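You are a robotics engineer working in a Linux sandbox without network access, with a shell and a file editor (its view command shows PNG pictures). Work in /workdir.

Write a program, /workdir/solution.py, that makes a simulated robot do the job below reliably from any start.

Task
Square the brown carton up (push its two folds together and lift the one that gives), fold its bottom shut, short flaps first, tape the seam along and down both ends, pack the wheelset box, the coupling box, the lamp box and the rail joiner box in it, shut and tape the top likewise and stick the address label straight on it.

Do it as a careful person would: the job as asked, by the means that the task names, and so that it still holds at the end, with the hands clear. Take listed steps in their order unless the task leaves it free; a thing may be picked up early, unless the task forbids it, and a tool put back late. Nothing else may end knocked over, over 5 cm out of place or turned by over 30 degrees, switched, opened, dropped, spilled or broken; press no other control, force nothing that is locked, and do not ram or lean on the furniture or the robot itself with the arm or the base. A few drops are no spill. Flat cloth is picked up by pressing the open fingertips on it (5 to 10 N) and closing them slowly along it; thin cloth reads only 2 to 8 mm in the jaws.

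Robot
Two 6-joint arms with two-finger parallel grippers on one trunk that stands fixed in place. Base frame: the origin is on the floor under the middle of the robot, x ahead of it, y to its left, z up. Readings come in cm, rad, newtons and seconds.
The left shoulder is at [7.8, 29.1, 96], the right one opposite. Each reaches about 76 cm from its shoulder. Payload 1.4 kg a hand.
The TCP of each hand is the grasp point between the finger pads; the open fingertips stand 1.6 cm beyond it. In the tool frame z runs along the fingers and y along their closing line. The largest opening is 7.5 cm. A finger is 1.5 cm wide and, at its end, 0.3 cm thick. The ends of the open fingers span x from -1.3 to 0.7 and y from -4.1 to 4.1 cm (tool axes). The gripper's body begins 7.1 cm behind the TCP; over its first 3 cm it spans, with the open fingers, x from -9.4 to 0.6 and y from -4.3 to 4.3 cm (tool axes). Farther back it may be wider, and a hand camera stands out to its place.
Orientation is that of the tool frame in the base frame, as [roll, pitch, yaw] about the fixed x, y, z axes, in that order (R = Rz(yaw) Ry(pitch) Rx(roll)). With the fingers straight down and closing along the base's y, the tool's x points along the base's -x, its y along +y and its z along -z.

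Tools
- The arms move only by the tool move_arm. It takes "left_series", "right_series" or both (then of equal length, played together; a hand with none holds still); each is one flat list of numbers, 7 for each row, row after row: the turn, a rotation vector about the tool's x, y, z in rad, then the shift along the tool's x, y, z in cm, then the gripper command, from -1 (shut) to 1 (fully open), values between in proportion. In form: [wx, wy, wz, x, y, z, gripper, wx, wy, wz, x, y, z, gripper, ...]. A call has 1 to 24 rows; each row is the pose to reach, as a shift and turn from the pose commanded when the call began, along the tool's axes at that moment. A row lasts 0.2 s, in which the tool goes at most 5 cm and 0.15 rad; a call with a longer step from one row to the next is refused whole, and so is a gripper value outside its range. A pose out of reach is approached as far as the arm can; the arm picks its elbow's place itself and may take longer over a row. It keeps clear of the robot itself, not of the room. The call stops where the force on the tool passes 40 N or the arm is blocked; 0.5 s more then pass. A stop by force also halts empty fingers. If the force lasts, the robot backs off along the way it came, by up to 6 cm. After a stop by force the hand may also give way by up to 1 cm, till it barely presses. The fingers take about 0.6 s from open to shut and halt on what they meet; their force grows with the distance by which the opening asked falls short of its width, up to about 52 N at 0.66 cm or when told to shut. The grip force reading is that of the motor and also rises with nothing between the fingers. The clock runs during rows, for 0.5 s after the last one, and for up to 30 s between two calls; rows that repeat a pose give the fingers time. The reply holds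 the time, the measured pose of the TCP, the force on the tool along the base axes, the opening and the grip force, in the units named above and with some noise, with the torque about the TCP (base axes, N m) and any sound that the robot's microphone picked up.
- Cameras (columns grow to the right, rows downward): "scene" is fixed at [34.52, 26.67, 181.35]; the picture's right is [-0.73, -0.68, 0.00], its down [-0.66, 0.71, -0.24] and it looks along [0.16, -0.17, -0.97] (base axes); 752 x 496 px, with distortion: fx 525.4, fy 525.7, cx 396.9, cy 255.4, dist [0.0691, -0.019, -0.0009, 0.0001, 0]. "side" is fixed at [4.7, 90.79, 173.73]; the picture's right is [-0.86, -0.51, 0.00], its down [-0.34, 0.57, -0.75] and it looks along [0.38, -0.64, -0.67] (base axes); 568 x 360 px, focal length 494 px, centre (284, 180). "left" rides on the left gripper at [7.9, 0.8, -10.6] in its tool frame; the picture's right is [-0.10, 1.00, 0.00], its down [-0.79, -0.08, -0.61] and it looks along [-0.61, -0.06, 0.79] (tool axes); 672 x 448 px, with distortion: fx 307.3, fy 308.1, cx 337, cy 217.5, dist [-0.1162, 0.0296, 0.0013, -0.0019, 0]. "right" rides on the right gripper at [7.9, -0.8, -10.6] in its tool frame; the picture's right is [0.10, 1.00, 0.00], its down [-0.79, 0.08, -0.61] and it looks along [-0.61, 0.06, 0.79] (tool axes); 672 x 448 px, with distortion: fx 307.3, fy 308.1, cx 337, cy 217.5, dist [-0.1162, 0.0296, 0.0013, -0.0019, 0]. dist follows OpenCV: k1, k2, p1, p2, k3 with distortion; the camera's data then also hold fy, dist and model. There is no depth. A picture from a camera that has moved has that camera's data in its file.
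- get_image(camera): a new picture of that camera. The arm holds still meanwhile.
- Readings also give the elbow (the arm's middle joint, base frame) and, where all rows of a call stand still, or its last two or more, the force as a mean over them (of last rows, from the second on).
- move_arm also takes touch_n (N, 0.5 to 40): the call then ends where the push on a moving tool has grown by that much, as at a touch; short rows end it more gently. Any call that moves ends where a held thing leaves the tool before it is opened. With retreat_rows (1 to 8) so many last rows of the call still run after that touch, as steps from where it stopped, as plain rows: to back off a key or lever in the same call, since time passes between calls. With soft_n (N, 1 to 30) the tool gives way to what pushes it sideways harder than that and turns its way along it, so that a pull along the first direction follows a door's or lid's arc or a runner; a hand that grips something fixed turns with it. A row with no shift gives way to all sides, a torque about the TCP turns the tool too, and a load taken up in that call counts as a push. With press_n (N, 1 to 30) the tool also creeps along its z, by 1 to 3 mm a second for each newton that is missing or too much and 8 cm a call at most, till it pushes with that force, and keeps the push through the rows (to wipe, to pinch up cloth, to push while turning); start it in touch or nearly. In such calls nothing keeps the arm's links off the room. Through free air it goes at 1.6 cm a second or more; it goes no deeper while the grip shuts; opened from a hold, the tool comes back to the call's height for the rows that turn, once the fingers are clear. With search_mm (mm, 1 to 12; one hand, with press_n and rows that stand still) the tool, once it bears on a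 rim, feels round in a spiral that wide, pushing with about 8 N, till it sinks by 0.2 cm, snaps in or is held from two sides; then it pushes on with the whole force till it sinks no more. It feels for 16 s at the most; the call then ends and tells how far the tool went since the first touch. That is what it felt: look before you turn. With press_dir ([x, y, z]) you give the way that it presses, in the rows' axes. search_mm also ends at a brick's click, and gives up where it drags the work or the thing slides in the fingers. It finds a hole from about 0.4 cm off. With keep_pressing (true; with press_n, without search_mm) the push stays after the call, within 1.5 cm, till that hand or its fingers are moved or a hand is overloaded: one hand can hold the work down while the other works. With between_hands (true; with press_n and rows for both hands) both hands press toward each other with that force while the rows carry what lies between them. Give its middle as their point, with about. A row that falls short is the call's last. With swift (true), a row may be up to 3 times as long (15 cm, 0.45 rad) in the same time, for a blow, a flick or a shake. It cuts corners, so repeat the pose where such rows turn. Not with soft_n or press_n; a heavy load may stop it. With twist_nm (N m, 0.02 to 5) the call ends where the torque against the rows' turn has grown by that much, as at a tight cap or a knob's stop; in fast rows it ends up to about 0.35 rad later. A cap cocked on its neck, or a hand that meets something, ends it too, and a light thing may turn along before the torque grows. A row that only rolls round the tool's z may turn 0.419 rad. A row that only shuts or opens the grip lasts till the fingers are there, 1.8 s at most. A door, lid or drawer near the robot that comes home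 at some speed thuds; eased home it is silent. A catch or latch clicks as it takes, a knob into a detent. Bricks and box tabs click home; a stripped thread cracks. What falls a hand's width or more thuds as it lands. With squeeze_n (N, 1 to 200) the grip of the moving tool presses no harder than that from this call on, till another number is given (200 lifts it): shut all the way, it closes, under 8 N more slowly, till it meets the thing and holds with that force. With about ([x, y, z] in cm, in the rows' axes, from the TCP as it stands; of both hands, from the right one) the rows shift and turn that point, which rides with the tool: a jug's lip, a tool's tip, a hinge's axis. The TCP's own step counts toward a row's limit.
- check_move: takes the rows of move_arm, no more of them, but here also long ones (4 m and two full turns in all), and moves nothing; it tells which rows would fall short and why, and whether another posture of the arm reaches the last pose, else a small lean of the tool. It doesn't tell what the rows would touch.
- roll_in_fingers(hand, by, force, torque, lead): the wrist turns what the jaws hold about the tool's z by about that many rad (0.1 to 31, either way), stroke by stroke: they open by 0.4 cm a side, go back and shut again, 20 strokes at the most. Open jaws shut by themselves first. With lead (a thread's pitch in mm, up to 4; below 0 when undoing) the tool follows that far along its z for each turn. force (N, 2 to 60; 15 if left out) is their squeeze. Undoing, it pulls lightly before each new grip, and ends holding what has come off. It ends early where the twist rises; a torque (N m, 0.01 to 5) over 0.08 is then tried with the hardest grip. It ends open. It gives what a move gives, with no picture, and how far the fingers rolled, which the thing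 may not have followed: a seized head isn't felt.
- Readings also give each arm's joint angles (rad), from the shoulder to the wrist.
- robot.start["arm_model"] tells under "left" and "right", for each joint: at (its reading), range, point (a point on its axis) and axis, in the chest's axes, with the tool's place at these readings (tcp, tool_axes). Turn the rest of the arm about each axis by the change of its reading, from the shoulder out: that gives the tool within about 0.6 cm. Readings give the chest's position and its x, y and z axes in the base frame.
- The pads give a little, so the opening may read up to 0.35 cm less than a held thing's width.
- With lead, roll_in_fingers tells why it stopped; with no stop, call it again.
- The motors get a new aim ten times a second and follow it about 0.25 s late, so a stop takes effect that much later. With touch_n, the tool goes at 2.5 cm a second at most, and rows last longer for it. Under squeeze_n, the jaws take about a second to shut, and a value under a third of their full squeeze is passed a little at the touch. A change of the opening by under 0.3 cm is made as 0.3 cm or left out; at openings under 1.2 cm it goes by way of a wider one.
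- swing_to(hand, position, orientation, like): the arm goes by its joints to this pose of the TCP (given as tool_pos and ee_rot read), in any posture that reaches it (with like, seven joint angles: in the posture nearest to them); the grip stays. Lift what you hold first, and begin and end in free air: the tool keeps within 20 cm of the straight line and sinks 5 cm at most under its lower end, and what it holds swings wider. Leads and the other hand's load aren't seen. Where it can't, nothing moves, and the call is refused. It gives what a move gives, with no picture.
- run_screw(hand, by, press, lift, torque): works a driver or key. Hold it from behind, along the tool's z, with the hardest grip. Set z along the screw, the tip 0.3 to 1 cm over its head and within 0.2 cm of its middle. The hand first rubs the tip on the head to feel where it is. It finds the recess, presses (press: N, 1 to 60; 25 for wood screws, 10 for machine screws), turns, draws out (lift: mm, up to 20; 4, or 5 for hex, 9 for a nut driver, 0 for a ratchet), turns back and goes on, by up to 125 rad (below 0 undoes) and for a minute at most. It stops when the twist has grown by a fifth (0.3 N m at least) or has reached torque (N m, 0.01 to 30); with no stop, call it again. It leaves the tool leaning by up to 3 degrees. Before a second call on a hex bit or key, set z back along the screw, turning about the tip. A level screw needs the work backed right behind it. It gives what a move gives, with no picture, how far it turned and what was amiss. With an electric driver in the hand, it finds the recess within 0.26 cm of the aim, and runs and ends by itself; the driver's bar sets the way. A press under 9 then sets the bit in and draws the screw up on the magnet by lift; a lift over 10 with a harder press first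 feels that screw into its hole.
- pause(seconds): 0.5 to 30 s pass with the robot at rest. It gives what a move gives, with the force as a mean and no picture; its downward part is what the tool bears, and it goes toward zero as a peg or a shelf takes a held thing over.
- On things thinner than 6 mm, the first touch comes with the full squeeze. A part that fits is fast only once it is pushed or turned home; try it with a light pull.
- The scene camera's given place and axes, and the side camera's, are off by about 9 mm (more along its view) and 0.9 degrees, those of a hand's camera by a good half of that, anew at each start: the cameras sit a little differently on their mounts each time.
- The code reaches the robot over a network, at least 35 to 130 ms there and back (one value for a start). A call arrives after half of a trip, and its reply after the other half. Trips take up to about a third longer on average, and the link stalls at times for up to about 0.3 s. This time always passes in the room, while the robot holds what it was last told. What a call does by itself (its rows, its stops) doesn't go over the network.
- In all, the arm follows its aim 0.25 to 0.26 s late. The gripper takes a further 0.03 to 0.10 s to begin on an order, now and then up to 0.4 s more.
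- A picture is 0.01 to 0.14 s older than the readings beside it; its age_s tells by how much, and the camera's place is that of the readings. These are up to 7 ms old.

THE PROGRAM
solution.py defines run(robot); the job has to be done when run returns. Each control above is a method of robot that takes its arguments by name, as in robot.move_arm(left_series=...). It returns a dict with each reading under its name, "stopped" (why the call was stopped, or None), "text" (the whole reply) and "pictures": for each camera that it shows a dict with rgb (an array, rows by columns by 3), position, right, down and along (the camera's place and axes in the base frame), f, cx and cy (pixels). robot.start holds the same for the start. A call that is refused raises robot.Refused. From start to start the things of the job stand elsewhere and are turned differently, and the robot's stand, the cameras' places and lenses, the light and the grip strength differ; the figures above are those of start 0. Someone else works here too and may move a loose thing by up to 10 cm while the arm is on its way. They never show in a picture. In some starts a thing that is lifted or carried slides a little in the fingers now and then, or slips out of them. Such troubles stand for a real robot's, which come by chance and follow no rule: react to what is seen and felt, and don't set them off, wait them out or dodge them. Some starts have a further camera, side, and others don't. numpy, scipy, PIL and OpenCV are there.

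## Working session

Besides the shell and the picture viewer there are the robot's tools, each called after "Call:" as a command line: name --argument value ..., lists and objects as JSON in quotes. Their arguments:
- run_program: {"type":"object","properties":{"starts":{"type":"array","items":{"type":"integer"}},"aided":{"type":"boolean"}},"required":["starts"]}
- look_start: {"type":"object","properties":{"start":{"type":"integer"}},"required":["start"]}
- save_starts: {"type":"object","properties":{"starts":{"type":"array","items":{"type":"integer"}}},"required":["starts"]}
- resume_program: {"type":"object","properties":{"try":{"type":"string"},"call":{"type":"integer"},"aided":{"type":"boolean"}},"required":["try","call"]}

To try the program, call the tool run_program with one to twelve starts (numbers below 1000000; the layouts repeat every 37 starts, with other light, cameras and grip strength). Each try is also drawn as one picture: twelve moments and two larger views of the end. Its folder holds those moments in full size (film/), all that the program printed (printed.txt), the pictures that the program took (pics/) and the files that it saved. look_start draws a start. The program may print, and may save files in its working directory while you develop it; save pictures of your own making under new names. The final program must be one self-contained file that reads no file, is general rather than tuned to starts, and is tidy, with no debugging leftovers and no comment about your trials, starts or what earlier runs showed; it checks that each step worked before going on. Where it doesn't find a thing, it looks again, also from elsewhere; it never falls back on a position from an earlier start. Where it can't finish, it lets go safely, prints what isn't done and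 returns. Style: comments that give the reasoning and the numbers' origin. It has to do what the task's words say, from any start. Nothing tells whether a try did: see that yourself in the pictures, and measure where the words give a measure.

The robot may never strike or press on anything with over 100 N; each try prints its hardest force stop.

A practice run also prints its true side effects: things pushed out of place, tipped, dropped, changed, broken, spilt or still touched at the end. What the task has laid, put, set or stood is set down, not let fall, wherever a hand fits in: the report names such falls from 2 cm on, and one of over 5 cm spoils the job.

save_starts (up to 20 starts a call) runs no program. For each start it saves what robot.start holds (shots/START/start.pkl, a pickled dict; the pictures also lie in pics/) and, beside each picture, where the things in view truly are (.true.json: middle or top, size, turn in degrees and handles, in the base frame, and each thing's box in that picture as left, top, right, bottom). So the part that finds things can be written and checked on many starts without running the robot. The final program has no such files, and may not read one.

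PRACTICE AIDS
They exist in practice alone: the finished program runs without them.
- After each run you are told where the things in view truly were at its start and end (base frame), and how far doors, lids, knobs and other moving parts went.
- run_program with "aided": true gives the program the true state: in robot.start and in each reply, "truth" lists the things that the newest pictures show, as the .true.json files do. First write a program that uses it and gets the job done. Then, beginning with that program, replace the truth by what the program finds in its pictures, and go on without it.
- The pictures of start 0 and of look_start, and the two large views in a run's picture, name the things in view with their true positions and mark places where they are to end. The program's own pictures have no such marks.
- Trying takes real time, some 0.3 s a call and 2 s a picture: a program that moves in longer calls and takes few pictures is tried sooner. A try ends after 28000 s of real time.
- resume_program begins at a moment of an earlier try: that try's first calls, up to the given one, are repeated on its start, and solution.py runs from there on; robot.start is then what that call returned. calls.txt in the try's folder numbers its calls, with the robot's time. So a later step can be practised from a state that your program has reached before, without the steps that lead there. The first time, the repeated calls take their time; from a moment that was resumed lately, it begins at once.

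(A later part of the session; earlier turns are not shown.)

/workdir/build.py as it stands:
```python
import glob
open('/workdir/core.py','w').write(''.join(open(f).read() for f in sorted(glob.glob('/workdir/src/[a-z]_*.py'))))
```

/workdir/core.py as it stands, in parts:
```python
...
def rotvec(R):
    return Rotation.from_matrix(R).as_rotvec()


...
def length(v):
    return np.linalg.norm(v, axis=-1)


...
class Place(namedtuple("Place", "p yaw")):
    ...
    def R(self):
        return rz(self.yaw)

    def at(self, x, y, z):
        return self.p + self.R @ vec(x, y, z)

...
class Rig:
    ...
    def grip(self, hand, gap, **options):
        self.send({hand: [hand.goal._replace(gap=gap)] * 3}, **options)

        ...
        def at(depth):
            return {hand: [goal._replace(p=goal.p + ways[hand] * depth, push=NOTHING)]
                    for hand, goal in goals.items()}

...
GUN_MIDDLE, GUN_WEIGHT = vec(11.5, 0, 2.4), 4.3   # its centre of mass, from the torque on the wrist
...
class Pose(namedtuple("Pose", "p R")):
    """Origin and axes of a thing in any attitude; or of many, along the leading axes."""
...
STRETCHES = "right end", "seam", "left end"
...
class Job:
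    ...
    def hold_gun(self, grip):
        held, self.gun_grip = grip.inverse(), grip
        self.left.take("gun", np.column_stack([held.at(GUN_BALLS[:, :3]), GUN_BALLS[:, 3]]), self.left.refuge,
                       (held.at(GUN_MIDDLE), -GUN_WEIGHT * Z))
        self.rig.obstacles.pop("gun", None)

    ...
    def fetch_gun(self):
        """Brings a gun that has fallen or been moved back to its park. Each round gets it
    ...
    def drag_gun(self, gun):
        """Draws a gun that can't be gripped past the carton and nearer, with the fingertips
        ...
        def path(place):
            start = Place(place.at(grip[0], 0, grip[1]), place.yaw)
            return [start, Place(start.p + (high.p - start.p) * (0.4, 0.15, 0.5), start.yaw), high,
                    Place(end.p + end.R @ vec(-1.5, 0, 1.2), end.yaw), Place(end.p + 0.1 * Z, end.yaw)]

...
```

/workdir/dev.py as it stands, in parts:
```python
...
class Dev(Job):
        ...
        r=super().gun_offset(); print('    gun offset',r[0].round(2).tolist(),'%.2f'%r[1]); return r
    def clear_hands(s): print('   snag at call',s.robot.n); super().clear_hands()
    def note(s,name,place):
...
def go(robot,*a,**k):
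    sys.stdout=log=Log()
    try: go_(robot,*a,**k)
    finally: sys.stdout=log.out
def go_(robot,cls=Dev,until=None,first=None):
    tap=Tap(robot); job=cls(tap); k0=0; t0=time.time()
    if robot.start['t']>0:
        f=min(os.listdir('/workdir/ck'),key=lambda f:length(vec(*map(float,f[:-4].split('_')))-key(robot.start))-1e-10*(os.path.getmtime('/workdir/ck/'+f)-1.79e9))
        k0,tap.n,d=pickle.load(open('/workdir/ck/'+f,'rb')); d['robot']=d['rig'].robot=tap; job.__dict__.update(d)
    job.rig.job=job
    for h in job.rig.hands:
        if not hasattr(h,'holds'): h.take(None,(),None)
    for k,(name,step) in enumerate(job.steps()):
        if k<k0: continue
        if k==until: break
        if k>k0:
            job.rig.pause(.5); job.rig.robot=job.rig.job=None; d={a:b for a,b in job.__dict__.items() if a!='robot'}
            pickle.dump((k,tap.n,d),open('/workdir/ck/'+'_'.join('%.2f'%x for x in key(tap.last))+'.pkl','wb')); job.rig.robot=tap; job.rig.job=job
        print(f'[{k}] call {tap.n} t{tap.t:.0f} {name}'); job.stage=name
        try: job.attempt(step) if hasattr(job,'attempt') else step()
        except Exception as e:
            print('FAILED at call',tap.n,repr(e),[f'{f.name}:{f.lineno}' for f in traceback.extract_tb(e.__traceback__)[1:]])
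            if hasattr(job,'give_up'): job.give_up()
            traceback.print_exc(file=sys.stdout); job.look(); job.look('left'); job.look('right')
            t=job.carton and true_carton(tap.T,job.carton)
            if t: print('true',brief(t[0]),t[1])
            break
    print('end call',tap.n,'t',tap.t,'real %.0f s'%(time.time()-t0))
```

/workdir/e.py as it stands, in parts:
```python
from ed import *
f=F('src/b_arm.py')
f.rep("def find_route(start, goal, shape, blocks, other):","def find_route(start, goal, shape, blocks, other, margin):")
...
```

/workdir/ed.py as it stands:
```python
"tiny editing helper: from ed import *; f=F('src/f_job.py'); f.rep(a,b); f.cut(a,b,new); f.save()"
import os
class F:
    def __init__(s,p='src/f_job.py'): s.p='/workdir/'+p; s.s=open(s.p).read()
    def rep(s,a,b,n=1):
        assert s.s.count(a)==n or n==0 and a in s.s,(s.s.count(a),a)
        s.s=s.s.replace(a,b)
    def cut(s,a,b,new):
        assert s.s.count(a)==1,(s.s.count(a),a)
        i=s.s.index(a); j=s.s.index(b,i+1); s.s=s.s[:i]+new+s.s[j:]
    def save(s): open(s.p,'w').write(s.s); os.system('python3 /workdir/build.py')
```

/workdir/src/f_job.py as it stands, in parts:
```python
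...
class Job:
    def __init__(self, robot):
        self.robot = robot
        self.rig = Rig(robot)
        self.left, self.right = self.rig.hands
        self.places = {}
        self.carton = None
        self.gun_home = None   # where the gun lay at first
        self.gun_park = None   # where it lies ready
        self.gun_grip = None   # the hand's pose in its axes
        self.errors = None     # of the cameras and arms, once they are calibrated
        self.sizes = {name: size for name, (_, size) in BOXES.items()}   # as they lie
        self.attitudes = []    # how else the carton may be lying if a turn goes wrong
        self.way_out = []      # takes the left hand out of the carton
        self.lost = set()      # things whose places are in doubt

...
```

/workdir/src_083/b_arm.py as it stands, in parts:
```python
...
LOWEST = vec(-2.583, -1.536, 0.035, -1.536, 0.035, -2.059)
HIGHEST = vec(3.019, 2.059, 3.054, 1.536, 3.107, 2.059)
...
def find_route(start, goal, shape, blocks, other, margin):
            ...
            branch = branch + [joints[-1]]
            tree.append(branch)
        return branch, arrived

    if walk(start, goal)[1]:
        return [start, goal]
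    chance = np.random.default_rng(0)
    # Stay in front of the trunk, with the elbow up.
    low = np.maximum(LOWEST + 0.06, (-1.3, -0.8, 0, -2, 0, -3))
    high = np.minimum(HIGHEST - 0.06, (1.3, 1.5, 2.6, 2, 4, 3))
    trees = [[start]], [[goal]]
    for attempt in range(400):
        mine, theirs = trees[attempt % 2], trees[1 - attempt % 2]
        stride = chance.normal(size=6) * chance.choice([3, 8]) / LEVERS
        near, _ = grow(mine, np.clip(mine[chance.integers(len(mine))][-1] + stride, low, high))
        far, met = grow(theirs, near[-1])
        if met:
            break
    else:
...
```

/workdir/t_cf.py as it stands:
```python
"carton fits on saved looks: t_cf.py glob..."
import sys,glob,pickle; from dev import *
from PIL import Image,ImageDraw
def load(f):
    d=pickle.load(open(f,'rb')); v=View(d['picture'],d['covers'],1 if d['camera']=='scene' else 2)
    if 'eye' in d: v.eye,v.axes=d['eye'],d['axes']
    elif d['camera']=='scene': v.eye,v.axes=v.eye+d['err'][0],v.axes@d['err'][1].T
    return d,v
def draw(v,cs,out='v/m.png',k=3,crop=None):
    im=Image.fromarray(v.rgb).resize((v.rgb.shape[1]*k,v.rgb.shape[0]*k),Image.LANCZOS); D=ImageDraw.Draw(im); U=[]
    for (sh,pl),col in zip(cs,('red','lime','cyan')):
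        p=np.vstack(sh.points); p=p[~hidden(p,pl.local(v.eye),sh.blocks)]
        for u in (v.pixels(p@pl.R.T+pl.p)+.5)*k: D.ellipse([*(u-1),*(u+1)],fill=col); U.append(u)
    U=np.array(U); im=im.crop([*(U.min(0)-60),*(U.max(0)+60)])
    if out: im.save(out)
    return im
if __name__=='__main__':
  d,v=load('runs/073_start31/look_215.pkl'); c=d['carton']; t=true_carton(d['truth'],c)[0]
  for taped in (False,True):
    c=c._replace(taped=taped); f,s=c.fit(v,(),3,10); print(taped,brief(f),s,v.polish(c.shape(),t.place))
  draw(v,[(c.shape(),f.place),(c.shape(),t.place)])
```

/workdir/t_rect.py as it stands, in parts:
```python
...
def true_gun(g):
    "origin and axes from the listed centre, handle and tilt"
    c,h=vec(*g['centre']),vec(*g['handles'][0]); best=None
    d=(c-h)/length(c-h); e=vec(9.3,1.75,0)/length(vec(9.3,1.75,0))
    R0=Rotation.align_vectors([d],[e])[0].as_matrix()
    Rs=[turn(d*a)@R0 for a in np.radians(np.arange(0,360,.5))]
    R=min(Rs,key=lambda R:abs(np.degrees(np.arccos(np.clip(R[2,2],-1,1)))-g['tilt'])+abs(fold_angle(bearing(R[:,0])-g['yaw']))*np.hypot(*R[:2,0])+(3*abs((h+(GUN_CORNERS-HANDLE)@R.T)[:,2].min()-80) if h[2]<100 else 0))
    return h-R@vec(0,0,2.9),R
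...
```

```bash
cd /workdir; cat src/d_vision.py; cat fake.py
```

```text
# ---------------------------------------------------------------------------------------
# Seeing: a thing is found by laying its outline and colours over the picture
# ---------------------------------------------------------------------------------------

# Hue (degrees) of each colour, and how far it may stray under a colour cast.
HUES = {"red": (0, 16), "orange": (31, 12), "yellow": (50, 14), "green": (140, 45),
        "blue": (218, 22)}
DIRECTIONS = 12   # edges are sorted into so many directions


class Shape:
    """What a thing looks like in its own axes: solid blocks, edges and coloured spots."""

    def __init__(self):
        self.blocks, self.points, self.tangents, self.spots = [], [], [], {}

    def edge(self, start, end, spacing=0.7):
        count = int(length(end - start) / spacing) + 1
        shares = (np.arange(count)[:, None] + 0.5) / count
        self.points.append(start + (end - start) * shares)
        self.tangents.append(np.tile((end - start) / length(end - start), (count, 1)))

    def outline(self, corners, spacing=0.7):
        for start, end in zip(corners, np.roll(corners, 1, axis=0)):
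            self.edge(start, end, spacing)

    def ring(self, middle, radius):
        self.outline([middle + radius * vec(cos(a), sin(a), 0) for a in range(0, 360, 12)])

    def sheet(self, corner, a, b, open_start=False, open_end=False):
        """A rectangle of card that spans a and b from its corner. An end that runs on into
        the next sheet is open: it shows no edge."""
        self.edge(corner, corner + b)
        self.edge(corner + a, corner + a + b)
        for start, is_open in ((corner, open_start), (corner + b, open_end)):
            if not is_open:
                self.edge(start, start + a)
        u, v = a / length(a), b / length(b)
        self.blocks.append(Block(corner + (a + b) / 2, np.column_stack([u, v, np.cross(u, v)]),
                                 vec(length(a), length(b), 0.03) / 2))

    def cuboid(self, middle, size, spacing=0.7):
        half = vec(*size) / 2
        top = middle + half * np.array([(1, 1, 1), (1, -1, 1), (-1, -1, 1), (-1, 1, 1)])
        self.outline(top, spacing)
        self.outline(top - Z * size[2], spacing)
        for corner in top:
            self.edge(corner, corner - Z * size[2], spacing)
        self.blocks.append(Block(vec(*middle), LEVEL, half))

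    def paint(self, colour, xs, ys, zs):
        grid = np.stack(np.meshgrid(xs, ys, zs), -1).reshape(-1, 3)
        self.spots[colour] = np.vstack([self.spots.get(colour, grid[:0]), grid])


def hidden(points, eye, blocks, slack=0.25):
    """Which points have a block between them and the eye, not counting one they lie on."""
    if not blocks:
        return np.zeros(len(points), bool)
    start, halves = in_blocks(points, blocks)
    ray = in_blocks(eye, blocks)[0] - start
    distance = length(ray)
    ray /= distance[..., None]
    ray[np.abs(ray) < 1e-6] = 1e-6
    a, b = (-halves - start) / ray, (halves - start) / ray
    enters, leaves = np.minimum(a, b).max(-1), np.maximum(a, b).min(-1)
    return ((leaves > np.maximum(enters, slack)) & (leaves < distance)).any(-1)


class View:
    """One picture, freed of distortion, with maps of its edges and colours."""

    def __init__(self, picture, covers=(), shrink=1):
        self.eye = vec(*picture["position"])
        self.axes = np.array([picture[name] for name in ("right", "down", "along")], float)
        self.focal = vec(picture["f"], picture.get("fy", picture["f"])) / shrink
        self.centre = (vec(picture["cx"], picture["cy"]) + 0.5) / shrink - 0.5
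        self.covers = list(covers)
        lens = np.vstack([np.column_stack([np.diag(self.focal), self.centre]), Z])
        distortion = vec(*picture.get("dist", [0] * 5))
        rgb = cv2.resize(picture["rgb"], None, fx=1 / shrink, fy=1 / shrink, interpolation=cv2.INTER_AREA)
        filled = cv2.undistort(np.ones(rgb.shape[:2], np.float32), lens, distortion)
        self.filled = cv2.erode(filled, np.ones((7, 7)), borderValue=0)
        self.rgb = rgb = cv2.undistort(rgb, lens, distortion)
        self.hue, self.saturation, self.value = cv2.split(
            cv2.cvtColor(cv2.GaussianBlur(rgb, (0, 0), 0.8).astype(np.float32) / 255,
                         cv2.COLOR_RGB2HSV))

        # Logarithms make an edge as strong in shadow as in light. Card on wood differs
        # more in tint than in brightness, so the two tints count double.
        red, green, blue = cv2.split(np.log(rgb.astype(np.float32) + 15))
        layers = [cv2.GaussianBlur(layer, (0, 0), blur) for layer, blur in (
            ((red + green + blue) / 3, 0.7), (2 * (red - green), 1.2), (2 * (green - blue), 1.2))]
        slopes = np.array([np.gradient(layer) for layer in layers])
        across = [np.sqrt(((slopes[:, 0] * float(cos(a)) - slopes[:, 1] * float(sin(a))) ** 2).sum(0))
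                  for a in np.arange(DIRECTIONS) * 180 / DIRECTIONS]
        # An edge changes the picture across itself but not along itself. A step of 2 % a
        # pixel counts half, so that faint card edges weigh nearly as much as black on white.
        excess = [np.maximum(across[k] - across[k - DIRECTIONS // 2], 0) for k in range(DIRECTIONS)]
        self.edges = np.array([cv2.GaussianBlur(e / (e + 0.02), (0, 0), 0.7) for e in excess])
        # Where the edges lie amid others, as in print, a match says little.
        self.edges -= np.array([cv2.blur(e, (11, 11)) for e in self.edges]) * 0.5
        # A cut edge shows its flutes, a pattern that changes the picture in every direction.
        busy = np.min([cv2.GaussianBlur(slope, (0, 0), 1.3) for slope in across], 0)
        busy = np.maximum(busy - 1.2 * np.median(busy), 0)
        self.colours = {"flutes": busy / (busy + 0.015)}

    def moved(self, error):
        """The same picture from a camera that is shifted and turned by these six numbers."""
        view = copy.copy(self)
        view.eye, view.axes = self.eye + error[:3], self.axes @ turn(error[3:]).T
        return view

    def colour(self, name):
        """From 0 to 1: how well each pixel has this colour."""
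        if name not in self.colours:
            saturation, value = self.saturation, self.value
            if name == "white":
                match = np.clip((0.35 - saturation) * 6, 0, 1) * np.clip((value - 0.4) * 5, 0, 1)
            elif name == "dark":
                match = np.clip((0.45 - value) * 5, 0, 1) * np.clip((0.6 - saturation) * 5, 0, 1)
            elif name == "card":
                match = (np.abs(self.hue - 31) < 16) * np.clip(saturation * 8 - 1.6, 0, 1)
            elif name == "slot":   # a thin line that is darker than both its sides
                depth = cv2.morphologyEx(np.log(value + 0.05), cv2.MORPH_BLACKHAT, np.ones((7, 7)))
                match = np.clip(cv2.dilate(depth, np.ones((3, 3))) * 6 - 0.3, 0, 1)
            elif name == "tape":   # of the wood's hue, but stronger
                match = (np.abs(self.hue - 31) < 14) * np.clip(saturation * 7 - 3.8, 0, 1)
            elif name == "steel":
                match = np.clip((0.25 - saturation) * 8, 0, 1)
            elif name == "slate":
                match = (np.abs(self.hue - 205) < 45) * np.clip(saturation * 8, 0, 1)
            else:
                hue, stray = HUES[name]
                match = (np.exp(-(fold_angle(self.hue - hue) / stray) ** 2)
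                         * np.clip(saturation / 0.7, 0, 1))
            self.colours[name] = match.astype(np.float32)
        return self.colours[name]

    def odds(self, name):
        """What each pixel says for a thing of this colour. Where it may be covered, a pixel
        says nothing against it."""
        if (name, "odds") not in self.colours:
            rows, columns = self.filled.shape
            grid = np.stack(np.meshgrid(np.arange(2, columns, 4), np.arange(2, rows, 4)), -1)
            covered = hidden(self.eye + 150 * self.rays(grid.reshape(-1, 2)), self.eye, self.covers)
            covered = cv2.resize(covered.reshape(grid.shape[:2]).astype(np.float32), (columns, rows))
            self.colours[name, "odds"] = np.maximum(self.colour(name) - 0.35, covered - 1) * self.filled
        return self.colours[name, "odds"]

    def rays(self, pixels):
        return np.column_stack([(pixels - self.centre) / self.focal, np.ones(len(pixels))]) @ self.axes

    def pixels(self, points):
        local = (points - self.eye) @ self.axes.T
        return local[..., :2] / np.maximum(local[..., 2:], 1) * self.focal + self.centre

    def traces(self, points, ahead):
        """For bits of edge from points to ahead: their pixels, normals and directions."""
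        uv = self.pixels(points)
        run = self.pixels(ahead) - uv
        angle = np.arctan2(run[..., 1], run[..., 0])
        return (uv, np.stack([-np.sin(angle), np.cos(angle)], -1),
                np.round(angle / np.pi * DIRECTIONS).astype(int) % DIRECTIONS)

    def shows(self, points):
        inside = sample(self.filled[None], self.pixels(points), 0) > 0.9
        return inside & ~hidden(points, self.eye, self.covers)

    def readings(self, shape, places, spread=0):
        """What the maps show on the shape's edges, and then on its spots of each colour, at
        each of the places (rows of x, y, z, yaw); with each, which points are in view.

        What is hidden is worked out at the first place, so the others must lie near it.
        With a spread, an edge may be that many pixels off.
        """
        c, s = cos(places[:, 3:]), sin(places[:, 3:])
        eye = Place(places[0, :3], places[0, 3]).local(self.eye)

        def placed(points):
            x, y, z = points.T
            return np.stack([c * x - s * y, s * x + c * y, z + 0 * c], -1) + places[:, None, :3]

        points, tangents = np.vstack(shape.points), np.vstack(shape.tangents)
        keep = ~hidden(points, eye, shape.blocks)
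        points, ahead = placed(points[keep]), placed(points[keep] + tangents[keep] * 0.3)
        uv, _, direction = self.traces(points, ahead)
        yield sample(self.spread(spread), uv, direction), self.shows(points[0])
        for name, spots in shape.spots.items():
            spots = placed(spots[~hidden(spots, eye, shape.blocks)])
            yield sample(self.colour(name)[None], self.pixels(spots), 0), self.shows(spots[0])

    def match(self, shape, places, spread=0):
        """How well the shape fits at each of the places. What is covered counts a little
        against a place, or a sliver would fit best."""
        edges, *tints = [(values * clear).sum(-1) / (clear.sum() + 0.15 * (~clear).sum() + 1e-6)
                         for values, clear in self.readings(shape, places, spread)]
        return edges + 0.5 * sum(tints) / max(len(tints), 1)

    def evidence(self, shape, place):
        """For choosing between shapes. It is summed, not averaged: each edge or spot that
        is there counts for a shape, and each that is missing counts against it."""
        edges, *tints = self.readings(shape, np.array([[*place.p, place.yaw]]))
        return (edges[0][0] - 0.15) @ edges[1] + sum(2 * (values[0] - 0.4) @ clear for values, clear in tints)

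    def spread(self, reach):
        if reach not in self.colours:
            patch = np.ones((2 * reach + 1,) * 2, np.uint8)
            self.colours[reach] = np.array([cv2.dilate(e, patch) for e in self.edges])
        return self.colours[reach]

    def polish(self, shape, place, step=0.5):
        """Climbs from a place to the best fit nearby; gives that place and its score."""
        radius = length(np.vstack(shape.points)[:, :2]).mean()
        moves = np.array([(x, y, 0, np.degrees(a / radius))
                          for x in (0, -1, 1) for y in (0, -1, 1) for a in (0, -1, 1)])
        best = np.append(place.p, place.yaw)
        while step > 0.04:
            scores = self.match(shape, best + moves * step)
            best = best + moves[scores.argmax()] * step
            step *= 0.5 if scores.argmax() == 0 else 0.9
        return Place(best[:3], best[3]), scores.max()

    def find(self, shape, guess, reach, swing):
        """The best fit within reach (cm in x and y) and swing (degrees) of a guess."""
        radius = length(np.vstack(shape.points)[:, :2]).mean()
        # A grid whose nearest node is at most three pixels off, tile by tile.
        step = 5 * length(guess.p - self.eye) / self.focal[0]
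        yaws = guess.yaw + both_ways(swing, np.degrees(step / radius))
        tile = np.stack(np.meshgrid(*[both_ways(3 * step, step)] * 2, [0]), -1).reshape(-1, 3)
        leads, reach = [], np.broadcast_to(reach, 2) + step / 2
        for x in both_ways(reach[0] + 3 * step, 7 * step):
            for y in both_ways(reach[1] + 3 * step, 7 * step):
                nodes = [node for node in tile + (x, y, 0) if (np.abs(node[:2]) < reach + 1e-3).all()]
                for sector in np.array_split(np.sort(yaws), int(swing / 20) + 1):
                    sector = sector[np.argsort(np.abs(sector - sector.mean()))]
                    places = np.array([(*guess.p + node, yaw) for yaw in sector for node in nodes])
                    scores = self.match(shape, places, spread=2)
                    leads.append((scores.max(), places[scores.argmax()]))
        leads.sort(key=lambda lead: -lead[0])
        fits = [self.polish(shape, Place(row[:3], row[3]), step / 2) for _, row in leads[:5]]
        return max(fits, key=lambda fit: fit[1])

    def confirms(self, shape, place, enough, within):
        """Whether the thing is still at its place, and fits nowhere near much better."""
        near, score = self.polish(shape, place)
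        best, best_score = self.find(shape, place, 12, 5)
        return (score > enough and length(near.p - place.p) < within
                and (length(best.p - place.p) < within or best_score < 1.15 * score))


def both_ways(reach, step):
    """0, then steps to either side as far as reach."""
    count = int(reach / step + 1e-6)
    return np.array(sorted(range(-count, count + 1), key=abs)) * step


def sample(maps, uv, layer):
    """Values of the maps between their pixels."""
    uv = np.clip(uv, 0, vec(*maps.shape[:0:-1]) - 1.001)
    (u, v), (s, t) = np.moveaxis(uv.astype(int), -1, 0), np.moveaxis(uv % 1, -1, 0)
    return ((maps[layer, v, u] * (1 - s) + maps[layer, v, u + 1] * s) * (1 - t)
            + (maps[layer, v + 1, u] * (1 - s) + maps[layer, v + 1, u + 1] * s) * t)


def box_shape(name, size):
    """A small box about the middle of its foot. White print covers the middle of its top."""
    colour, (long, wide, high) = BOXES[name][0], size
    shape = Shape()
    shape.cuboid(Z * high / 2, (long, wide, high), spacing=0.4)
    along, across = np.linspace(-0.43, 0.43, 7) * long, np.linspace(-0.4, 0.4, 5) * wide
    shape.paint(colour, along, across[[0, -1]], high)
    shape.paint(colour, along[[0, -1]], across, high)
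    return shape


def board_shape():
    shape = Shape()
    x, y = BOARD[0] / 2, BOARD[1] / 2
    shape.outline([vec(x, y, 0), vec(x, -y, 0), vec(-x, -y, 0), vec(-x, y, 0)], spacing=1.5)
    shape.paint("slate", np.linspace(1 - x, x - 1, 15), (1 - y, y - 1), 0)
    shape.paint("slate", (1 - x, x - 1), np.linspace(1 - y, y - 1, 7), 0)
    return shape


def label_shape(on_feeder):
    """The label about its middle, the overhanging end toward -x."""
    shape = Shape()
    x, y = LABEL[0] / 2, LABEL[1] / 2
    shape.outline([vec(x, y, 0), vec(x, -y, 0), vec(-x, -y, 0), vec(-x, y, 0)], spacing=0.4)
    shape.paint("white", np.linspace(0.4 - x, x - 0.4, 9), (0.4 - y, y - 0.4), 0)
    if on_feeder:
        shape.paint("dark", np.linspace(-2, 7.5, 6), (-5, 5), 0)
        shape.paint("dark", (6.6, 7.7), np.linspace(-4, 4, 5), 0)
    return shape


def flat_shape():
    """The flat carton about the middle of its lower long wall; from above only the left
    and the back wall show, with their flaps and the slots between them."""
    shape = Shape()
    left, crease, right = HALF_Y, HALF_Y - 2 * HALF_X, -HALF_Y - 2 * HALF_X
    shape.outline([vec(OPEN, left, 0.9), vec(OPEN, right, 0.9),
                   vec(-OPEN, right, 0.9), vec(-OPEN, left, 0.9)])
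    shape.edge(vec(-OPEN, crease, 1.2), vec(OPEN, crease, 1.2))
    for x in (-LONG_HINGE, LONG_HINGE):
        shape.edge(vec(x, left, 1.2), vec(x, right, 1.2), spacing=2)
    shape.paint("slot", np.outer((-1, 1), np.linspace(5.2, 11.2, 8)).ravel(), crease, 1.0)
    shape.paint("card", np.linspace(1 - OPEN, OPEN - 1, 8), np.linspace(right + 1, left - 1, 10), 1.0)
    return shape


def fingertip_shape(hand, view):
    """The outline of the last 3 cm of the shut fingers, drawn at the height of their tips."""
    points = np.array([(x, y * thick, -back) for y in (-1, 1) for x, thick, back in (
        (0.4, 0.3, 0.3), (-1.1, 0.2, 0.3), (0.4, 0.7, 3.3), (-4.1, 0.3, 3.3))])
    rays = hand.tip + points @ hand.R.T - view.eye
    level = view.eye - hand.tip + rays * (hand.tip - view.eye)[2] / rays[:, 2:]
    hull = cv2.convexHull(level[:, :2].astype(np.float32), returnPoints=False)[:, 0]
    shape = Shape()
    for a, b in zip(hull, np.roll(hull, 1)):
        if max(points[a, 2], points[b, 2]) > -3:
            shape.edge(level[a], level[b], spacing=0.2)
    # The finger has a recess of the same shape; only its outline has no finger beside it.
    rim = np.vstack(shape.points)
    outward = np.cross(np.vstack(shape.tangents), Z)
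    outward *= np.sign((outward * (rim - level.mean(0))).sum(1))[:, None]
    shape.spots = {"finger": rim - 0.4 * outward, "beside": rim + 0.5 * outward}
    return shape


class Carton(namedtuple("Carton", "place lying foot_shut shear near far left right taped",
                        defaults=(0, 0, 0, 0, 0, ()))):
    """The opened carton. Its place is the middle of its walls. The end that is worked on
    next is up, or faces the robot while it lies; the other end is its foot. Shear is how
    many degrees its corners are out of square, the far (or upper) wall to the left.
    The next four are how far the flaps of the working end are folded, and taped names
    the stretches of its seam that are."""

    def grounded(self):
        """The same, with its middle at the height that the bench gives it."""
        height = MID_X * cos(self.shear) + CARD / 2 if self.lying else SHUT if self.foot_shut else OPEN
        return self._replace(place=self.place._replace(p=vec(*self.place.p[:2], BENCH + height)))

    def shape(self):
        shape = Shape()
        across, along, up = (ry(-90) if self.lying else LEVEL).T
        slant = across * cos(self.shear) + along * sin(self.shear)
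        walls = ((-slant * MID_X, along * MID_Y, LONG_HINGE, self.near),
                 (slant * MID_X, along * MID_Y, LONG_HINGE, self.far),
                 (along * MID_Y, slant * MID_X, SHORT_HINGE, self.left),
                 (-along * MID_Y, slant * MID_X, SHORT_HINGE, self.right))
        rims = []
        for middle, half, hinge, fold in walls:
            inward = np.cross(up, half) / length(half)
            inward *= -np.sign(inward @ middle)
            foot = hinge if self.foot_shut else hinge + FLAP
            shape.sheet(middle - half - up * foot, 2 * half, up * (foot + hinge), open_end=abs(fold) < 25)
            flap = FLAP * (up * cos(fold) + inward * sin(fold))
            shape.sheet(middle - half * 0.97 + up * hinge, 1.94 * half, flap, open_start=True, open_end="seam" in self.taped)
            if flap[2] > 2:
                rims.append(middle + up * hinge + flap + half * np.linspace(-0.9, 0.9, 15)[:, None])
        if rims:
            shape.spots["flutes"] = np.vstack(rims)
        for x in (-TAPE / 2, TAPE / 2) if "seam" in self.taped else ():
            shape.edge(vec(x, -END, SHUT), vec(x, END, SHUT))
        return shape

    def block(self):
        flaps = min(self.near, self.far, self.left, self.right)
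        top, foot = SHUT + FLAP * max(cos(flaps), 0), SHUT if self.foot_shut else OPEN
        long = 2 * (END + MID_X * abs(sin(self.shear)))
        if self.lying:
            return block(self.place, ((foot - top) / 2, 0, 0), (top + foot, long, 2 * MID_X + CARD))
        return block(self.place, (0, 0, (top - foot) / 2), (2 * MID_X + CARD, long, top + foot))

    def mended(self, view):
        """The same, moved by the little that makes it fit the view."""
        place = view.polish(self.shape(), self.place)[0]
        return self if place.differs(self.place, 2.5, 5) else self._replace(place=place)

    def limits(self, name):
        """Left alone, a flap springs back but doesn't fold any further. A short flap stays
        down under a long one."""
        if name == "shear":
            return -75, 45
        if self.lying:
            return 0, 0
        held = name in ("left", "right") and max(self.near, self.far) > 25
        return 70 if held else -15, min(getattr(self, name) + 20, 93)

    def bent(self, name, angle):
        """The same with one angle changed. The upper wall, which shows best, stays put."""
        shift = MID_X * (sin(self.shear) - sin(angle)) if self.lying and name == "shear" else 0
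        return self._replace(place=Place(self.place.at(0, shift, 0), self.place.yaw), **{name: angle}).grounded()

    def with_angles(self, view, unknown):
        """Tries the unknown angles in turn, and mends the place after each round."""
        carton = self
        for steps in both_ways(100, 5), both_ways(6, 2):
            for name in unknown:
                low, high = self.limits(name)
                angles = [a for a in getattr(carton, name) + steps if low <= a <= high]
                carton = max([carton] + [carton.bent(name, a) for a in angles],
                             key=lambda c: view.evidence(c.shape(), c.place))
            carton = carton._replace(place=view.polish(carton.shape(), carton.place)[0])
        return carton

    def fit(self, view, unknown):
        """The carton as the view shows it, and the score."""
        fits = [view.polish(self.shape(), self.place), view.find(self.shape(), self.place, 12, 35)]
        place = fits[int(fits[1][1] > 1.05 * fits[0][1])][0]
        carton = self._replace(place=place)
        if unknown and not self.taped:
            # From above, a flap's lean can pass for a shift of the whole, so both are tried.
            shifts = ([(0, 0)] + [(1.2, 0), (-1.2, 0)] * ("far" in unknown)
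                      + [(0, 1.2), (0, -1.2)] * ("left" in unknown))
            carton = max((self._replace(place=Place(place.at(x, y, 0), place.yaw)).with_angles(view, unknown)
                          for x, y in shifts), key=lambda c: view.evidence(c.shape(), c.place))
        return carton, view.polish(carton.shape(), carton.place)[1]
"""Dry run: ideal arms, truth for sight, no contacts. Finds reach and route troubles."""
import sys, time, core, util, traceback, warnings; warnings.simplefilter("ignore")
from core import *
np.set_printoptions(precision=1,suppress=True,linewidth=200)
class Fake:
    def __init__(s,st): s.start=st; s.r=dict(st); s.n=0; s.rows=0; s.worst=(9,)
    def pause(s,seconds): return s.r
    def move_arm(s,**kw):
        s.n+=1; r=s.r; r['text']='heard: rip, rip, rip, rip, rip, snap'; r['stopped']=None
        who=[f.name for f in traceback.extract_stack() if f.name not in('send','move','go','move_arm','<module>','shift')][-1]
        for h,side in(('left',1),('right',-1)):
            if h+'_series' not in kw: continue
            rows=np.reshape(kw[h+'_series'],(-1,7)); p0=vec(*r[h+'_tool_pos']); R0=Rotation.from_euler('xyz',r[h+'_ee_rot']).as_matrix(); s.rows+=len(rows)
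            assert length(np.diff(rows[:,3:6],axis=0,prepend=0)).max()<5
            for w in rows:
                p,R=p0+R0@w[3:6],R0@turn(w[:3]); q,m=Arm(side).inverse(p+1.6*R[:,2],R)
                k=np.minimum(q-LOWEST,HIGHEST-q)
                s.worst=min(s.worst,(round(float(m),2),h[0],'D' if k.min()>m+1e-6 else 'J%d'%(k.argmin()+1),who))
                if rig:
                    hd=rig[0].left if side>0 else rig[0].right; mid,rad=Arm(side).bulk(q,3.75*(w[6]+1))
                    if 'trunk' in rig[0].obstacles: s.body=min(s.body,(round(float((distances(mid,rig[0].obstacles['trunk'])-rad[:,None]).min()),1),h[0],who))
            r[h+'_tool_pos']=p; r[h+'_ee_rot']=Rotation.from_matrix(R).as_euler('xyz'); r[h+'_gripper_width']=3.75*(w[6]+1)
        B=[Arm(sd).bulk(Arm(sd).inverse(vec(*r[h+'_tool_pos'])+1.6*(R:=Rotation.from_euler('xyz',r[h+'_ee_rot']).as_matrix())[:,2],R)[0],r[h+'_gripper_width']) for h,sd in(('left',1),('right',-1))]
        s.arms=min(s.arms,(round(float((length(B[0][0][:,None]-B[1][0])-B[0][1][:,None]-B[1][1]).min()),1),who))
        return r
rig=[]
class Dry(Job):
    def look(s,camera='scene'): return View(s.robot.start['pictures']['scene'])
    def calibrate(s,scene):
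        for poses in SHOWING: s.rig.travel({hand: Goal(vec(x, y, 93), aim(azimuth, 68, 90 * hand.side), gap=0) for hand, (x, y, azimuth) in zip(s.rig.hands, poses)})
        for poses in LOOKING: s.rig.travel({hand: Goal(vec(*pose[:3]), aim(*pose[3:]), gap=WIDE) for hand, pose in zip(s.rig.hands, poses)})
    def spot(s,view,name,guesses,reach,swing):
        if name in s.places: return True
        shape=s.shape(name); s.note(name,max((view.find(shape,g,reach,swing) for g in guesses),key=lambda f:f[1])[0]); return True
    def search(s,name): s.rest()
    def reach_for(s,name,goals_of,camera): s.rig.travel(goals_of(s.places[name])); s.what=name; return s.places[name]
    def see_carton(s,*a): s.rest()
    def approach(s,goals_of): s.rig.travel(goals_of(s.carton.place)); s.what='flap'; return s.carton.place
def feel(s,goals,**k): s.move({h:[g] for h,g in goals.items()}); return 0
Rig.feel=feel; g0=Rig.grip; c0=Rig.choose
def grip(s,hand,gap,**k):
    g0(s,hand,gap,**k)
    if gap==0: hand.width=BOXES[job.what][1][1] if job.what in BOXES else 2.2 if job.what=='gun' else .27
def choose(s,hand,styles,goals_of,without=()):
    st=c0(s,hand,styles,goals_of,without); e=s.ease(hand,goals_of(st),without)
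    if e<.5 and not any(f.name=='<lambda>' for f in traceback.extract_stack()[-5:-1]): notes.append('%s:%s ease %.1f'%(traceback.extract_stack()[-2].name,hand.name[0],e))
    return st
Carton.mended=lambda s,v:s; Rig.grip=grip; Rig.choose=choose
core.Hand.command_for=lambda s,goal:(goal.p-goal.R@s.point,goal.R)
for n in map(int,sys.argv[1:]):
    r=Fake(util.load(n)); job=Dry(r); t0=time.time(); notes=[]; rig[:]=[job.rig]
    for k,(name,step) in enumerate(job.steps()):
        r.worst=r.body=r.arms=(9,)
        try: step()
        except Snag as e: notes.append(f'FAIL {name}: {e} {[f.name+str(f.lineno) for f in traceback.extract_tb(e.__traceback__)[1:4]]}'); break
        if r.worst[0]<.03: notes.append(f'[{k}]{r.worst}')
        if r.body[0]<.5: notes.append(f'[{k}]body{r.body}')
        if r.arms[0]<2: notes.append(f'[{k}]arms{r.arms}')
    print(n,'calls',r.n,'rows',r.rows,'%.0fs'%(time.time()-t0),*notes,flush=True)
```

```bash
cd /workdir; cat t_fetch.py; python3 - <<'E'
from ed import *
f=F('src/b_arm.py')
f.rep("""    low = np.maximum(LOWEST + 0.06, (-1.3, -0.8, 0, -2, 0, -3))
    high = np.minimum(HIGHEST - 0.06, (1.3, 1.5, 2.6, 2, 4, 3))
""","""    low = np.min([start, goal, np.maximum(LOWEST + 0.06, (-1.3, -0.8, 0, -2, 0, -3))], 0)
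    high = np.max([start, goal, np.minimum(HIGHEST - 0.06, (1.3, 1.5, 2.6, 2, 4, 3))], 0)
""")
f.save()
f=F('src/f_job.py')
f.rep("""        self.gun_grip = None   # the hand's pose in its axes
""","""        self.gun_grip = None   # the hand's pose in its axes
        self.first_offset = None   # where the hand's camera saw it when it was taken
""")
f.save()
E
python3 build.py; time python3 t_fetch.py 2>&1 | tail -60
```

```text
"dry run of fetch_gun from the drop states"
import sys,time,core
from ckl import *
from t_rect import true_gun,load
import re
class Ideal:
    class Refused(Exception): pass
def send(rig,goals,**kw):
    for h,rows in goals.items():
        for g in rows:
            q,room=h.joints_for(g); rig.worst=min(rig.worst,room)
        h.joints=q; h.tip,h.R=h.arm.forward(q)[:2]; h.goal=g; h.gap=g.gap; h.width=max(g.gap,2.2)
    rig.rows+=len(rows)
Rig.send=send; Rig.feel=lambda s,goals,**k:(s.move({h:[g] for h,g in goals.items()}),0)[1]
class V: covers=[]
def att(g): return 'mid %s yaw %.0f pitch %.0f roll %.0f'%(g.at(GUN_MIDDLE),*Rotation.from_matrix(g.R).as_euler('ZYX',degrees=True))
class J(Job):
    def look(s,camera='scene'): v=V(); v.covers=[]; return v
    def let_gun_go(s):
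        g=Pose(s.left.tip,s.left.R).then(s.gun_grip.inverse()); y,p,r=Rotation.from_matrix(g.R).as_euler('ZYX',degrees=True)
        print('     grip',s.gun_grip.p,'z',s.gun_grip.R[:,2],'-> let go at',att(g)); R=rz(y)@rx(0 if abs(r)<60 else np.sign(r)*90)
        s.true=on_bench(Pose(g.at(GUN_MIDDLE)-R@GUN_MIDDLE,R)); super().let_gun_go()
    def drag_gun(s,gun):
        super().drag_gun(gun); s.true=gun._replace(p=gun.p+s.rig.obstacles['gun'][0].p-gun.at(HANDLE)); print('     dragged to',att(s.true))
core.find_gun=lambda views:(j.true,99); core.fit_gun=lambda v,g,f:(j.true,99)
def flat(x,y,yaw,roll=0,pitch=0): R=rz(yaw)@ry(pitch)@rx(roll); return on_bench(Pose(vec(x,y,0)-R@HANDLE,R))
cases=[(n,None) for n in (2,4,8,13,15,17,18,23,26)]+[(0,flat(66,26,125,90)),(6,flat(67,24,-130,180)),(17,flat(75,17,94)),(17,flat(75,24,106)),(18,flat(77,49,180))]
if len(sys.argv)>1: cases=[cases[int(a)] for a in sys.argv[1:]]
for n,g in cases:
    j=ck(f'084_start{n}',7); j.__class__=J; j.rig.worst=9; j.rig.rows=0
    if g is None:
        T=eval(re.search(r'## gun (.*)',open(f'runs/084_start{n}/log.txt').read())[1]); g=Pose(*true_gun(T))
    j.true=g; print(n,'front %.0f'%j.front,'carton',j.carton.place.p,'park',j.gun_park.p,att(g)); t0=time.time()
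    try: j.fetch_gun()
    except Snag as e: print('   SNAG',e,[f.name for f in traceback.extract_tb(e.__traceback__)[1:]])
    print('   %.0f s, rows %d, worst room %.2f'%(time.time()-t0,j.rig.rows,j.rig.worst),flush=True)
2 front 36 carton [46.5 13.8 91.8] park [44.6 50.  80. ] mid [59.1 28.4 87.3] yaw 128 pitch -21 roll -90
     grip [14.8  0.7  2.9] z [-0.7  0.7  0. ] -> let go at mid [46.6 46.  85.5] yaw -102 pitch 0 roll -25
     grip [3.1 0.  1.4] z [-0.3  0.  -1. ] -> let go at mid [43.  61.4 82.4] yaw 98 pitch 0 roll 0
   38 s, rows 240, worst room 0.00
4 front 40 carton [48.  13.9 91.8] park [49.3 50.  80. ] mid [49.1 36.5 83.3] yaw 36 pitch -4 roll 178
     grip [3.9 0.  4.4] z [0.3 0.  1. ] -> let go at mid [51.3 60.  85. ] yaw 78 pitch 0 roll 100
     grip [11.2  4.2  2.9] z [ 0.7 -0.7  0. ] -> let go at mid [51.3 53.  84.1] yaw 78 pitch 0 roll 25
     grip [0.  0.  1.3] z [ 0.  0. -1.] -> let go at mid [47.7 61.4 82.4] yaw 98 pitch 0 roll 0
   11 s, rows 250, worst room 0.10
8 front 40 carton [49.  14.2 91.8] park [46. 50. 80.] mid [55.5 38.6 82.4] yaw 7 pitch 0 roll 0
     grip [1.1 0.  1.8] z [ 0.7  0.  -0.7] -> let go at mid [44.4 61.4 82.4] yaw 98 pitch 0 roll -0
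   4 s, rows 89, worst room 0.25
13 front 35 carton [45.5 13.8 91.8] park [44.3 50.  80. ] mid [ 35.5 -11.3  89.7] yaw -126 pitch 48 roll -90
     grip [1.4 0.  3.7] z [0.9 0.  0.5] -> let go at mid [51.3 60.  88. ] yaw 58 pitch 35 roll -45
     grip [1.1 0.  1.8] z [ 0.7  0.  -0.7] -> let go at mid [42.7 61.4 82.4] yaw 98 pitch 0 roll -0
   15 s, rows 205, worst room 0.17
15 front 35 carton [45.8 14.2 91.8] park [44.1 50.  80. ] mid [55.3 32.5 88.4] yaw 72 pitch 40 roll -90
     grip [4.6 0.6 2.9] z [0.9 0.5 0. ] -> let go at mid [46.1 60.  85.5] yaw 68 pitch 0 roll -25
     grip [1.1 0.  1.8] z [ 0.7  0.  -0.7] -> let go at mid [40.6 60.9 82.4] yaw 108 pitch -0 roll -0
   9 s, rows 173, worst room 0.05
17 front 35 carton [45.8 13.8 91.8] park [44.1 50.  80. ] mid [55.8 31.1 87.3] yaw 106 pitch -21 roll -90
     dragged to mid [45.2 52.1 87.3] yaw 106 pitch -21 roll -90
     grip [3.1 0.  1.4] z [-0.3  0.  -1. ] -> let go at mid [42.5 61.4 82.4] yaw 98 pitch -0 roll -0
   7 s, rows 167, worst room 0.04
18 front 35 carton [45.5 13.4 91.8] park [44.2 52.  80. ] mid [57.6 52.6 87.3] yaw 171 pitch -21 roll -90
     grip [2.7 0.  1.5] z [-0.5  0.  -0.9] -> let go at mid [46.2 48.  82.4] yaw 103 pitch 0 roll 0
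     grip [0.  0.  1.3] z [ 0.  0. -1.] -> let go at mid [41.7 63.2 82.4] yaw 103 pitch 0 roll 0
   12 s, rows 179, worst room 0.16
23 front 35 carton [45.7 13.4 91.8] park [44.2 50.  80. ] mid [51.6 61.4 82.4] yaw 168 pitch 0 roll 0
     dragged to mid [46.1 42.5 82.4] yaw 168 pitch 0 roll 0
     grip [3.1 0.  1.4] z [-0.3  0.  -1. ] -> let go at mid [42.6 61.4 82.4] yaw 98 pitch 0 roll -0
   3 s, rows 158, worst room 0.04
26 front 35 carton [45.7 13.6 91.8] park [44. 50. 80.] mid [42.  35.5 82.9] yaw 5 pitch -13 roll 90
     grip [11.2  4.2  2.9] z [ 0.7 -0.7  0. ] -> let go at mid [46.  53.  84.1] yaw 98 pitch -0 roll 25
     grip [0.  0.  1.3] z [ 0.  0. -1.] -> let go at mid [42.3 61.4 82.4] yaw 98 pitch 0 roll 0
   8 s, rows 168, worst room 0.19
0 front 41 carton [47.6 13.9 91.8] park [48.4 50.  80. ] mid [59.  35.1 84.5] yaw 125 pitch -0 roll 90
     grip [14.2  4.6  2.9] z [-0.5 -0.9  0. ] -> let go at mid [51.9 53.  84.1] yaw 98 pitch 0 roll 25
     grip [0.  0.  1.3] z [ 0.  0. -1.] -> let go at mid [46.8 61.4 82.4] yaw 98 pitch 0 roll 0
   5 s, rows 168, worst room 0.11
6 front 35 carton [45.5 14.1 91.8] park [44.3 50.  80. ] mid [59.6 15.2 83.1] yaw -130 pitch 0 roll -180
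     dragged to mid [47.1 47.5 83.1] yaw -130 pitch 0 roll -180
     grip [3.1 0.  4.4] z [-0.3  0.   1. ] -> let go at mid [51.3 53.  85. ] yaw 78 pitch 0 roll 100
     grip [11.2  4.2  2.9] z [ 0.7 -0.7  0. ] -> let go at mid [46.3 53.  84.1] yaw 98 pitch 0 roll 25
     grip [0.  0.  1.3] z [ 0.  0. -1.] -> let go at mid [42.7 61.4 82.4] yaw 98 pitch 0 roll 0
   18 s, rows 361, worst room 0.03
17 front 35 carton [45.8 13.8 91.8] park [44.1 50.  80. ] mid [74.2 28.5 82.4] yaw 94 pitch 0 roll 0
     dragged to mid [46.6 53.  82.4] yaw 94 pitch 0 roll 0
     grip [0.  0.  1.3] z [ 0.  0. -1.] -> let go at mid [42.5 61.4 82.4] yaw 98 pitch 0 roll 0
   5 s, rows 178, worst room 0.14
17 front 35 carton [45.8 13.8 91.8] park [44.1 50.  80. ] mid [71.8 35.1 82.4] yaw 106 pitch 0 roll 0
     dragged to mid [46.8 52.6 82.4] yaw 106 pitch 0 roll 0
     grip [0.  0.  1.3] z [ 0.  0. -1.] -> let go at mid [42.5 61.4 82.4] yaw 98 pitch 0 roll 0
   5 s, rows 178, worst room 0.30
18 front 35 carton [45.5 13.4 91.8] park [44.2 52.  80. ] mid [65.5 49.  82.4] yaw 180 pitch 0 roll 0
     dragged to mid [45.7 45.  82.4] yaw 180 pitch 0 roll 0
     grip [3.1 0.  1.4] z [-0.3  0.  -1. ] -> let go at mid [46.2 48.  82.4] yaw 103 pitch 0 roll -0
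     grip [0.  0.  1.3] z [ 0.  0. -1.] -> let go at mid [41.7 63.2 82.4] yaw 103 pitch 0 roll -0
   7 s, rows 224, worst room 0.11
real	2m28.247s
user	2m17.040s
sys	0m9.759s
```

```bash
cd /workdir; cat t_rect.py | head -30; cat > x8.py <<'E'
"recovery from the drop states, then the tape step"
from dev import *
import dev, core, x6
from t_rect import true_gun
def att(g): return 'mid %s ypr %s'%(g.at(GUN_MIDDLE),Rotation.from_matrix(g.R).as_euler('ZYX',degrees=True).round())
class Rec(x6.Drop):
    def steps(s): return super().steps()+[('tape again',s.tape)]
    def recover(s):
        if not isinstance(s.carton.taped,(set,tuple)): s.carton=s.carton._replace(taped=set(STRETCHES) if s.carton.taped else ())
        s.first_offset=None; s.gun_grip=None
        if not getattr(s,'once',0): s.once=1; s.lost.add('gun'); s.fetch_gun()
        print('## recovered, call',s.robot.n, s.carton.taped)
E
cat >> dev.py <<'E'
def att(g): return '%s ypr %s'%(g.at(GUN_MIDDLE),Rotation.from_matrix(g.R).as_euler('ZYX',degrees=True).round().astype(int))
def _gun_note(f):
    def g(views,*a,**k):
        r=f(views,*a,**k)
        fr=[x for x in traceback.extract_stack() if x.name in('fetch_gun','carry_gun')]
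        if fr and traceback.extract_stack()[-2].name!='find_gun' and r[0] is not None:
            from t_rect import true_gun
            T=JOB[0].robot.fresh.get('red tape gun') or JOB[0].robot.T.get('red tape gun'); t=Pose(*true_gun(T))
            print('## %s %d: ev %.0f'%(f.__name__,JOB[0].robot.n,r[1]),att(r[0]),'| true',att(t),'off %.1f cm %.0f deg'%(length(t.at(GUN_MIDDLE)-r[0].at(GUN_MIDDLE)),np.degrees(length(rotvec(t.R.T@r[0].R)))))
        return r
    return g
JOB=[]
core.find_gun=_gun_note(core.find_gun); core.fit_gun=_gun_note(core.fit_gun)
E
python3 - <<'E'
from ed import *
f=F('dev.py')
f.rep("    job.rig.job=job\n    for h in","    job.rig.job=job; JOB[:]=[job]\n    for h in")
f.rep("    def clear_hands(s): print","    def drag_gun(s,gun): print('## drag',s.robot.n); super().drag_gun(gun)\n    def hold_gun(s,grip):\n        if traceback.extract_stack()[-2].name=='carry_gun': print('## carry',s.robot.n,'grip',grip.p,grip.R[:,2],'width',s.left.width)\n        super().hold_gun(grip)\n    def clear_hands(s): print")
f.save()
E
cat > solution.py <<'E'
import sys; sys.path.insert(0,'/workdir')
import dev,x8
def run(robot): dev.go(robot,x8.Rec)
E
python3 -c "import dev,x8"
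```

```text
from t_cf import *
def rect(v,p,R,z):
    xs,ys=np.meshgrid(np.arange(-9,27,.05),np.arange(10,-8,-.05))
    P=np.stack([xs,ys,0*xs+z],-1)@R.T+p; uv=v.pixels(P).astype(np.float32)
    im=cv2.remap(v.rgb,uv[...,0],uv[...,1],cv2.INTER_CUBIC)
    for x in range(-5,27,5): cv2.line(im,(int((x+9)/.05),0),(int((x+9)/.05),449),(0,255,255),1)
    for y in (-5,0,5): cv2.line(im,(0,int((10-y)/.05)),(899,int((10-y)/.05)),(0,255,255),1)
    return im
def true_gun(g):
    "origin and axes from the listed centre, handle and tilt"
    c,h=vec(*g['centre']),vec(*g['handles'][0]); best=None
    d=(c-h)/length(c-h); e=vec(9.3,1.75,0)/length(vec(9.3,1.75,0))
    R0=Rotation.align_vectors([d],[e])[0].as_matrix()
    Rs=[turn(d*a)@R0 for a in np.radians(np.arange(0,360,.5))]
    R=min(Rs,key=lambda R:abs(np.degrees(np.arccos(np.clip(R[2,2],-1,1)))-g['tilt'])+abs(fold_angle(bearing(R[:,0])-g['yaw']))*np.hypot(*R[:2,0])+(3*abs((h+(GUN_CORNERS-HANDLE)@R.T)[:,2].min()-80) if h[2]<100 else 0))
    return h-R@vec(0,0,2.9),R
if __name__=='__main__':
    ims=[]
    for n,z in((4,0),(8,5.5),(8,.3)):
        d,v=load(sorted(glob.glob(f'runs/084_start{n}/look_*.pkl'))[-1]); g=d['truth']['red tape gun']; p,R=true_gun(g); print(p,R.round(2))
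        ims.append(rect(v,p,R,z))
    fs=sorted(glob.glob('runs/085_start8/look_*.pkl')); d,v=load(fs[0]); print(fs)
    for f in fs:
        d,v=load(f)
        if d['camera']=='left' and d['by']=='gun' and 'red tape gun' in d['truth']: last=d,v
    d,v=last; ims.append(rect(v,*true_gun(d['truth']['red tape gun']),5.5))
    Image.fromarray(np.vstack([np.hstack(ims[:2]),np.hstack(ims[2:])])).save('v/m.png')
```

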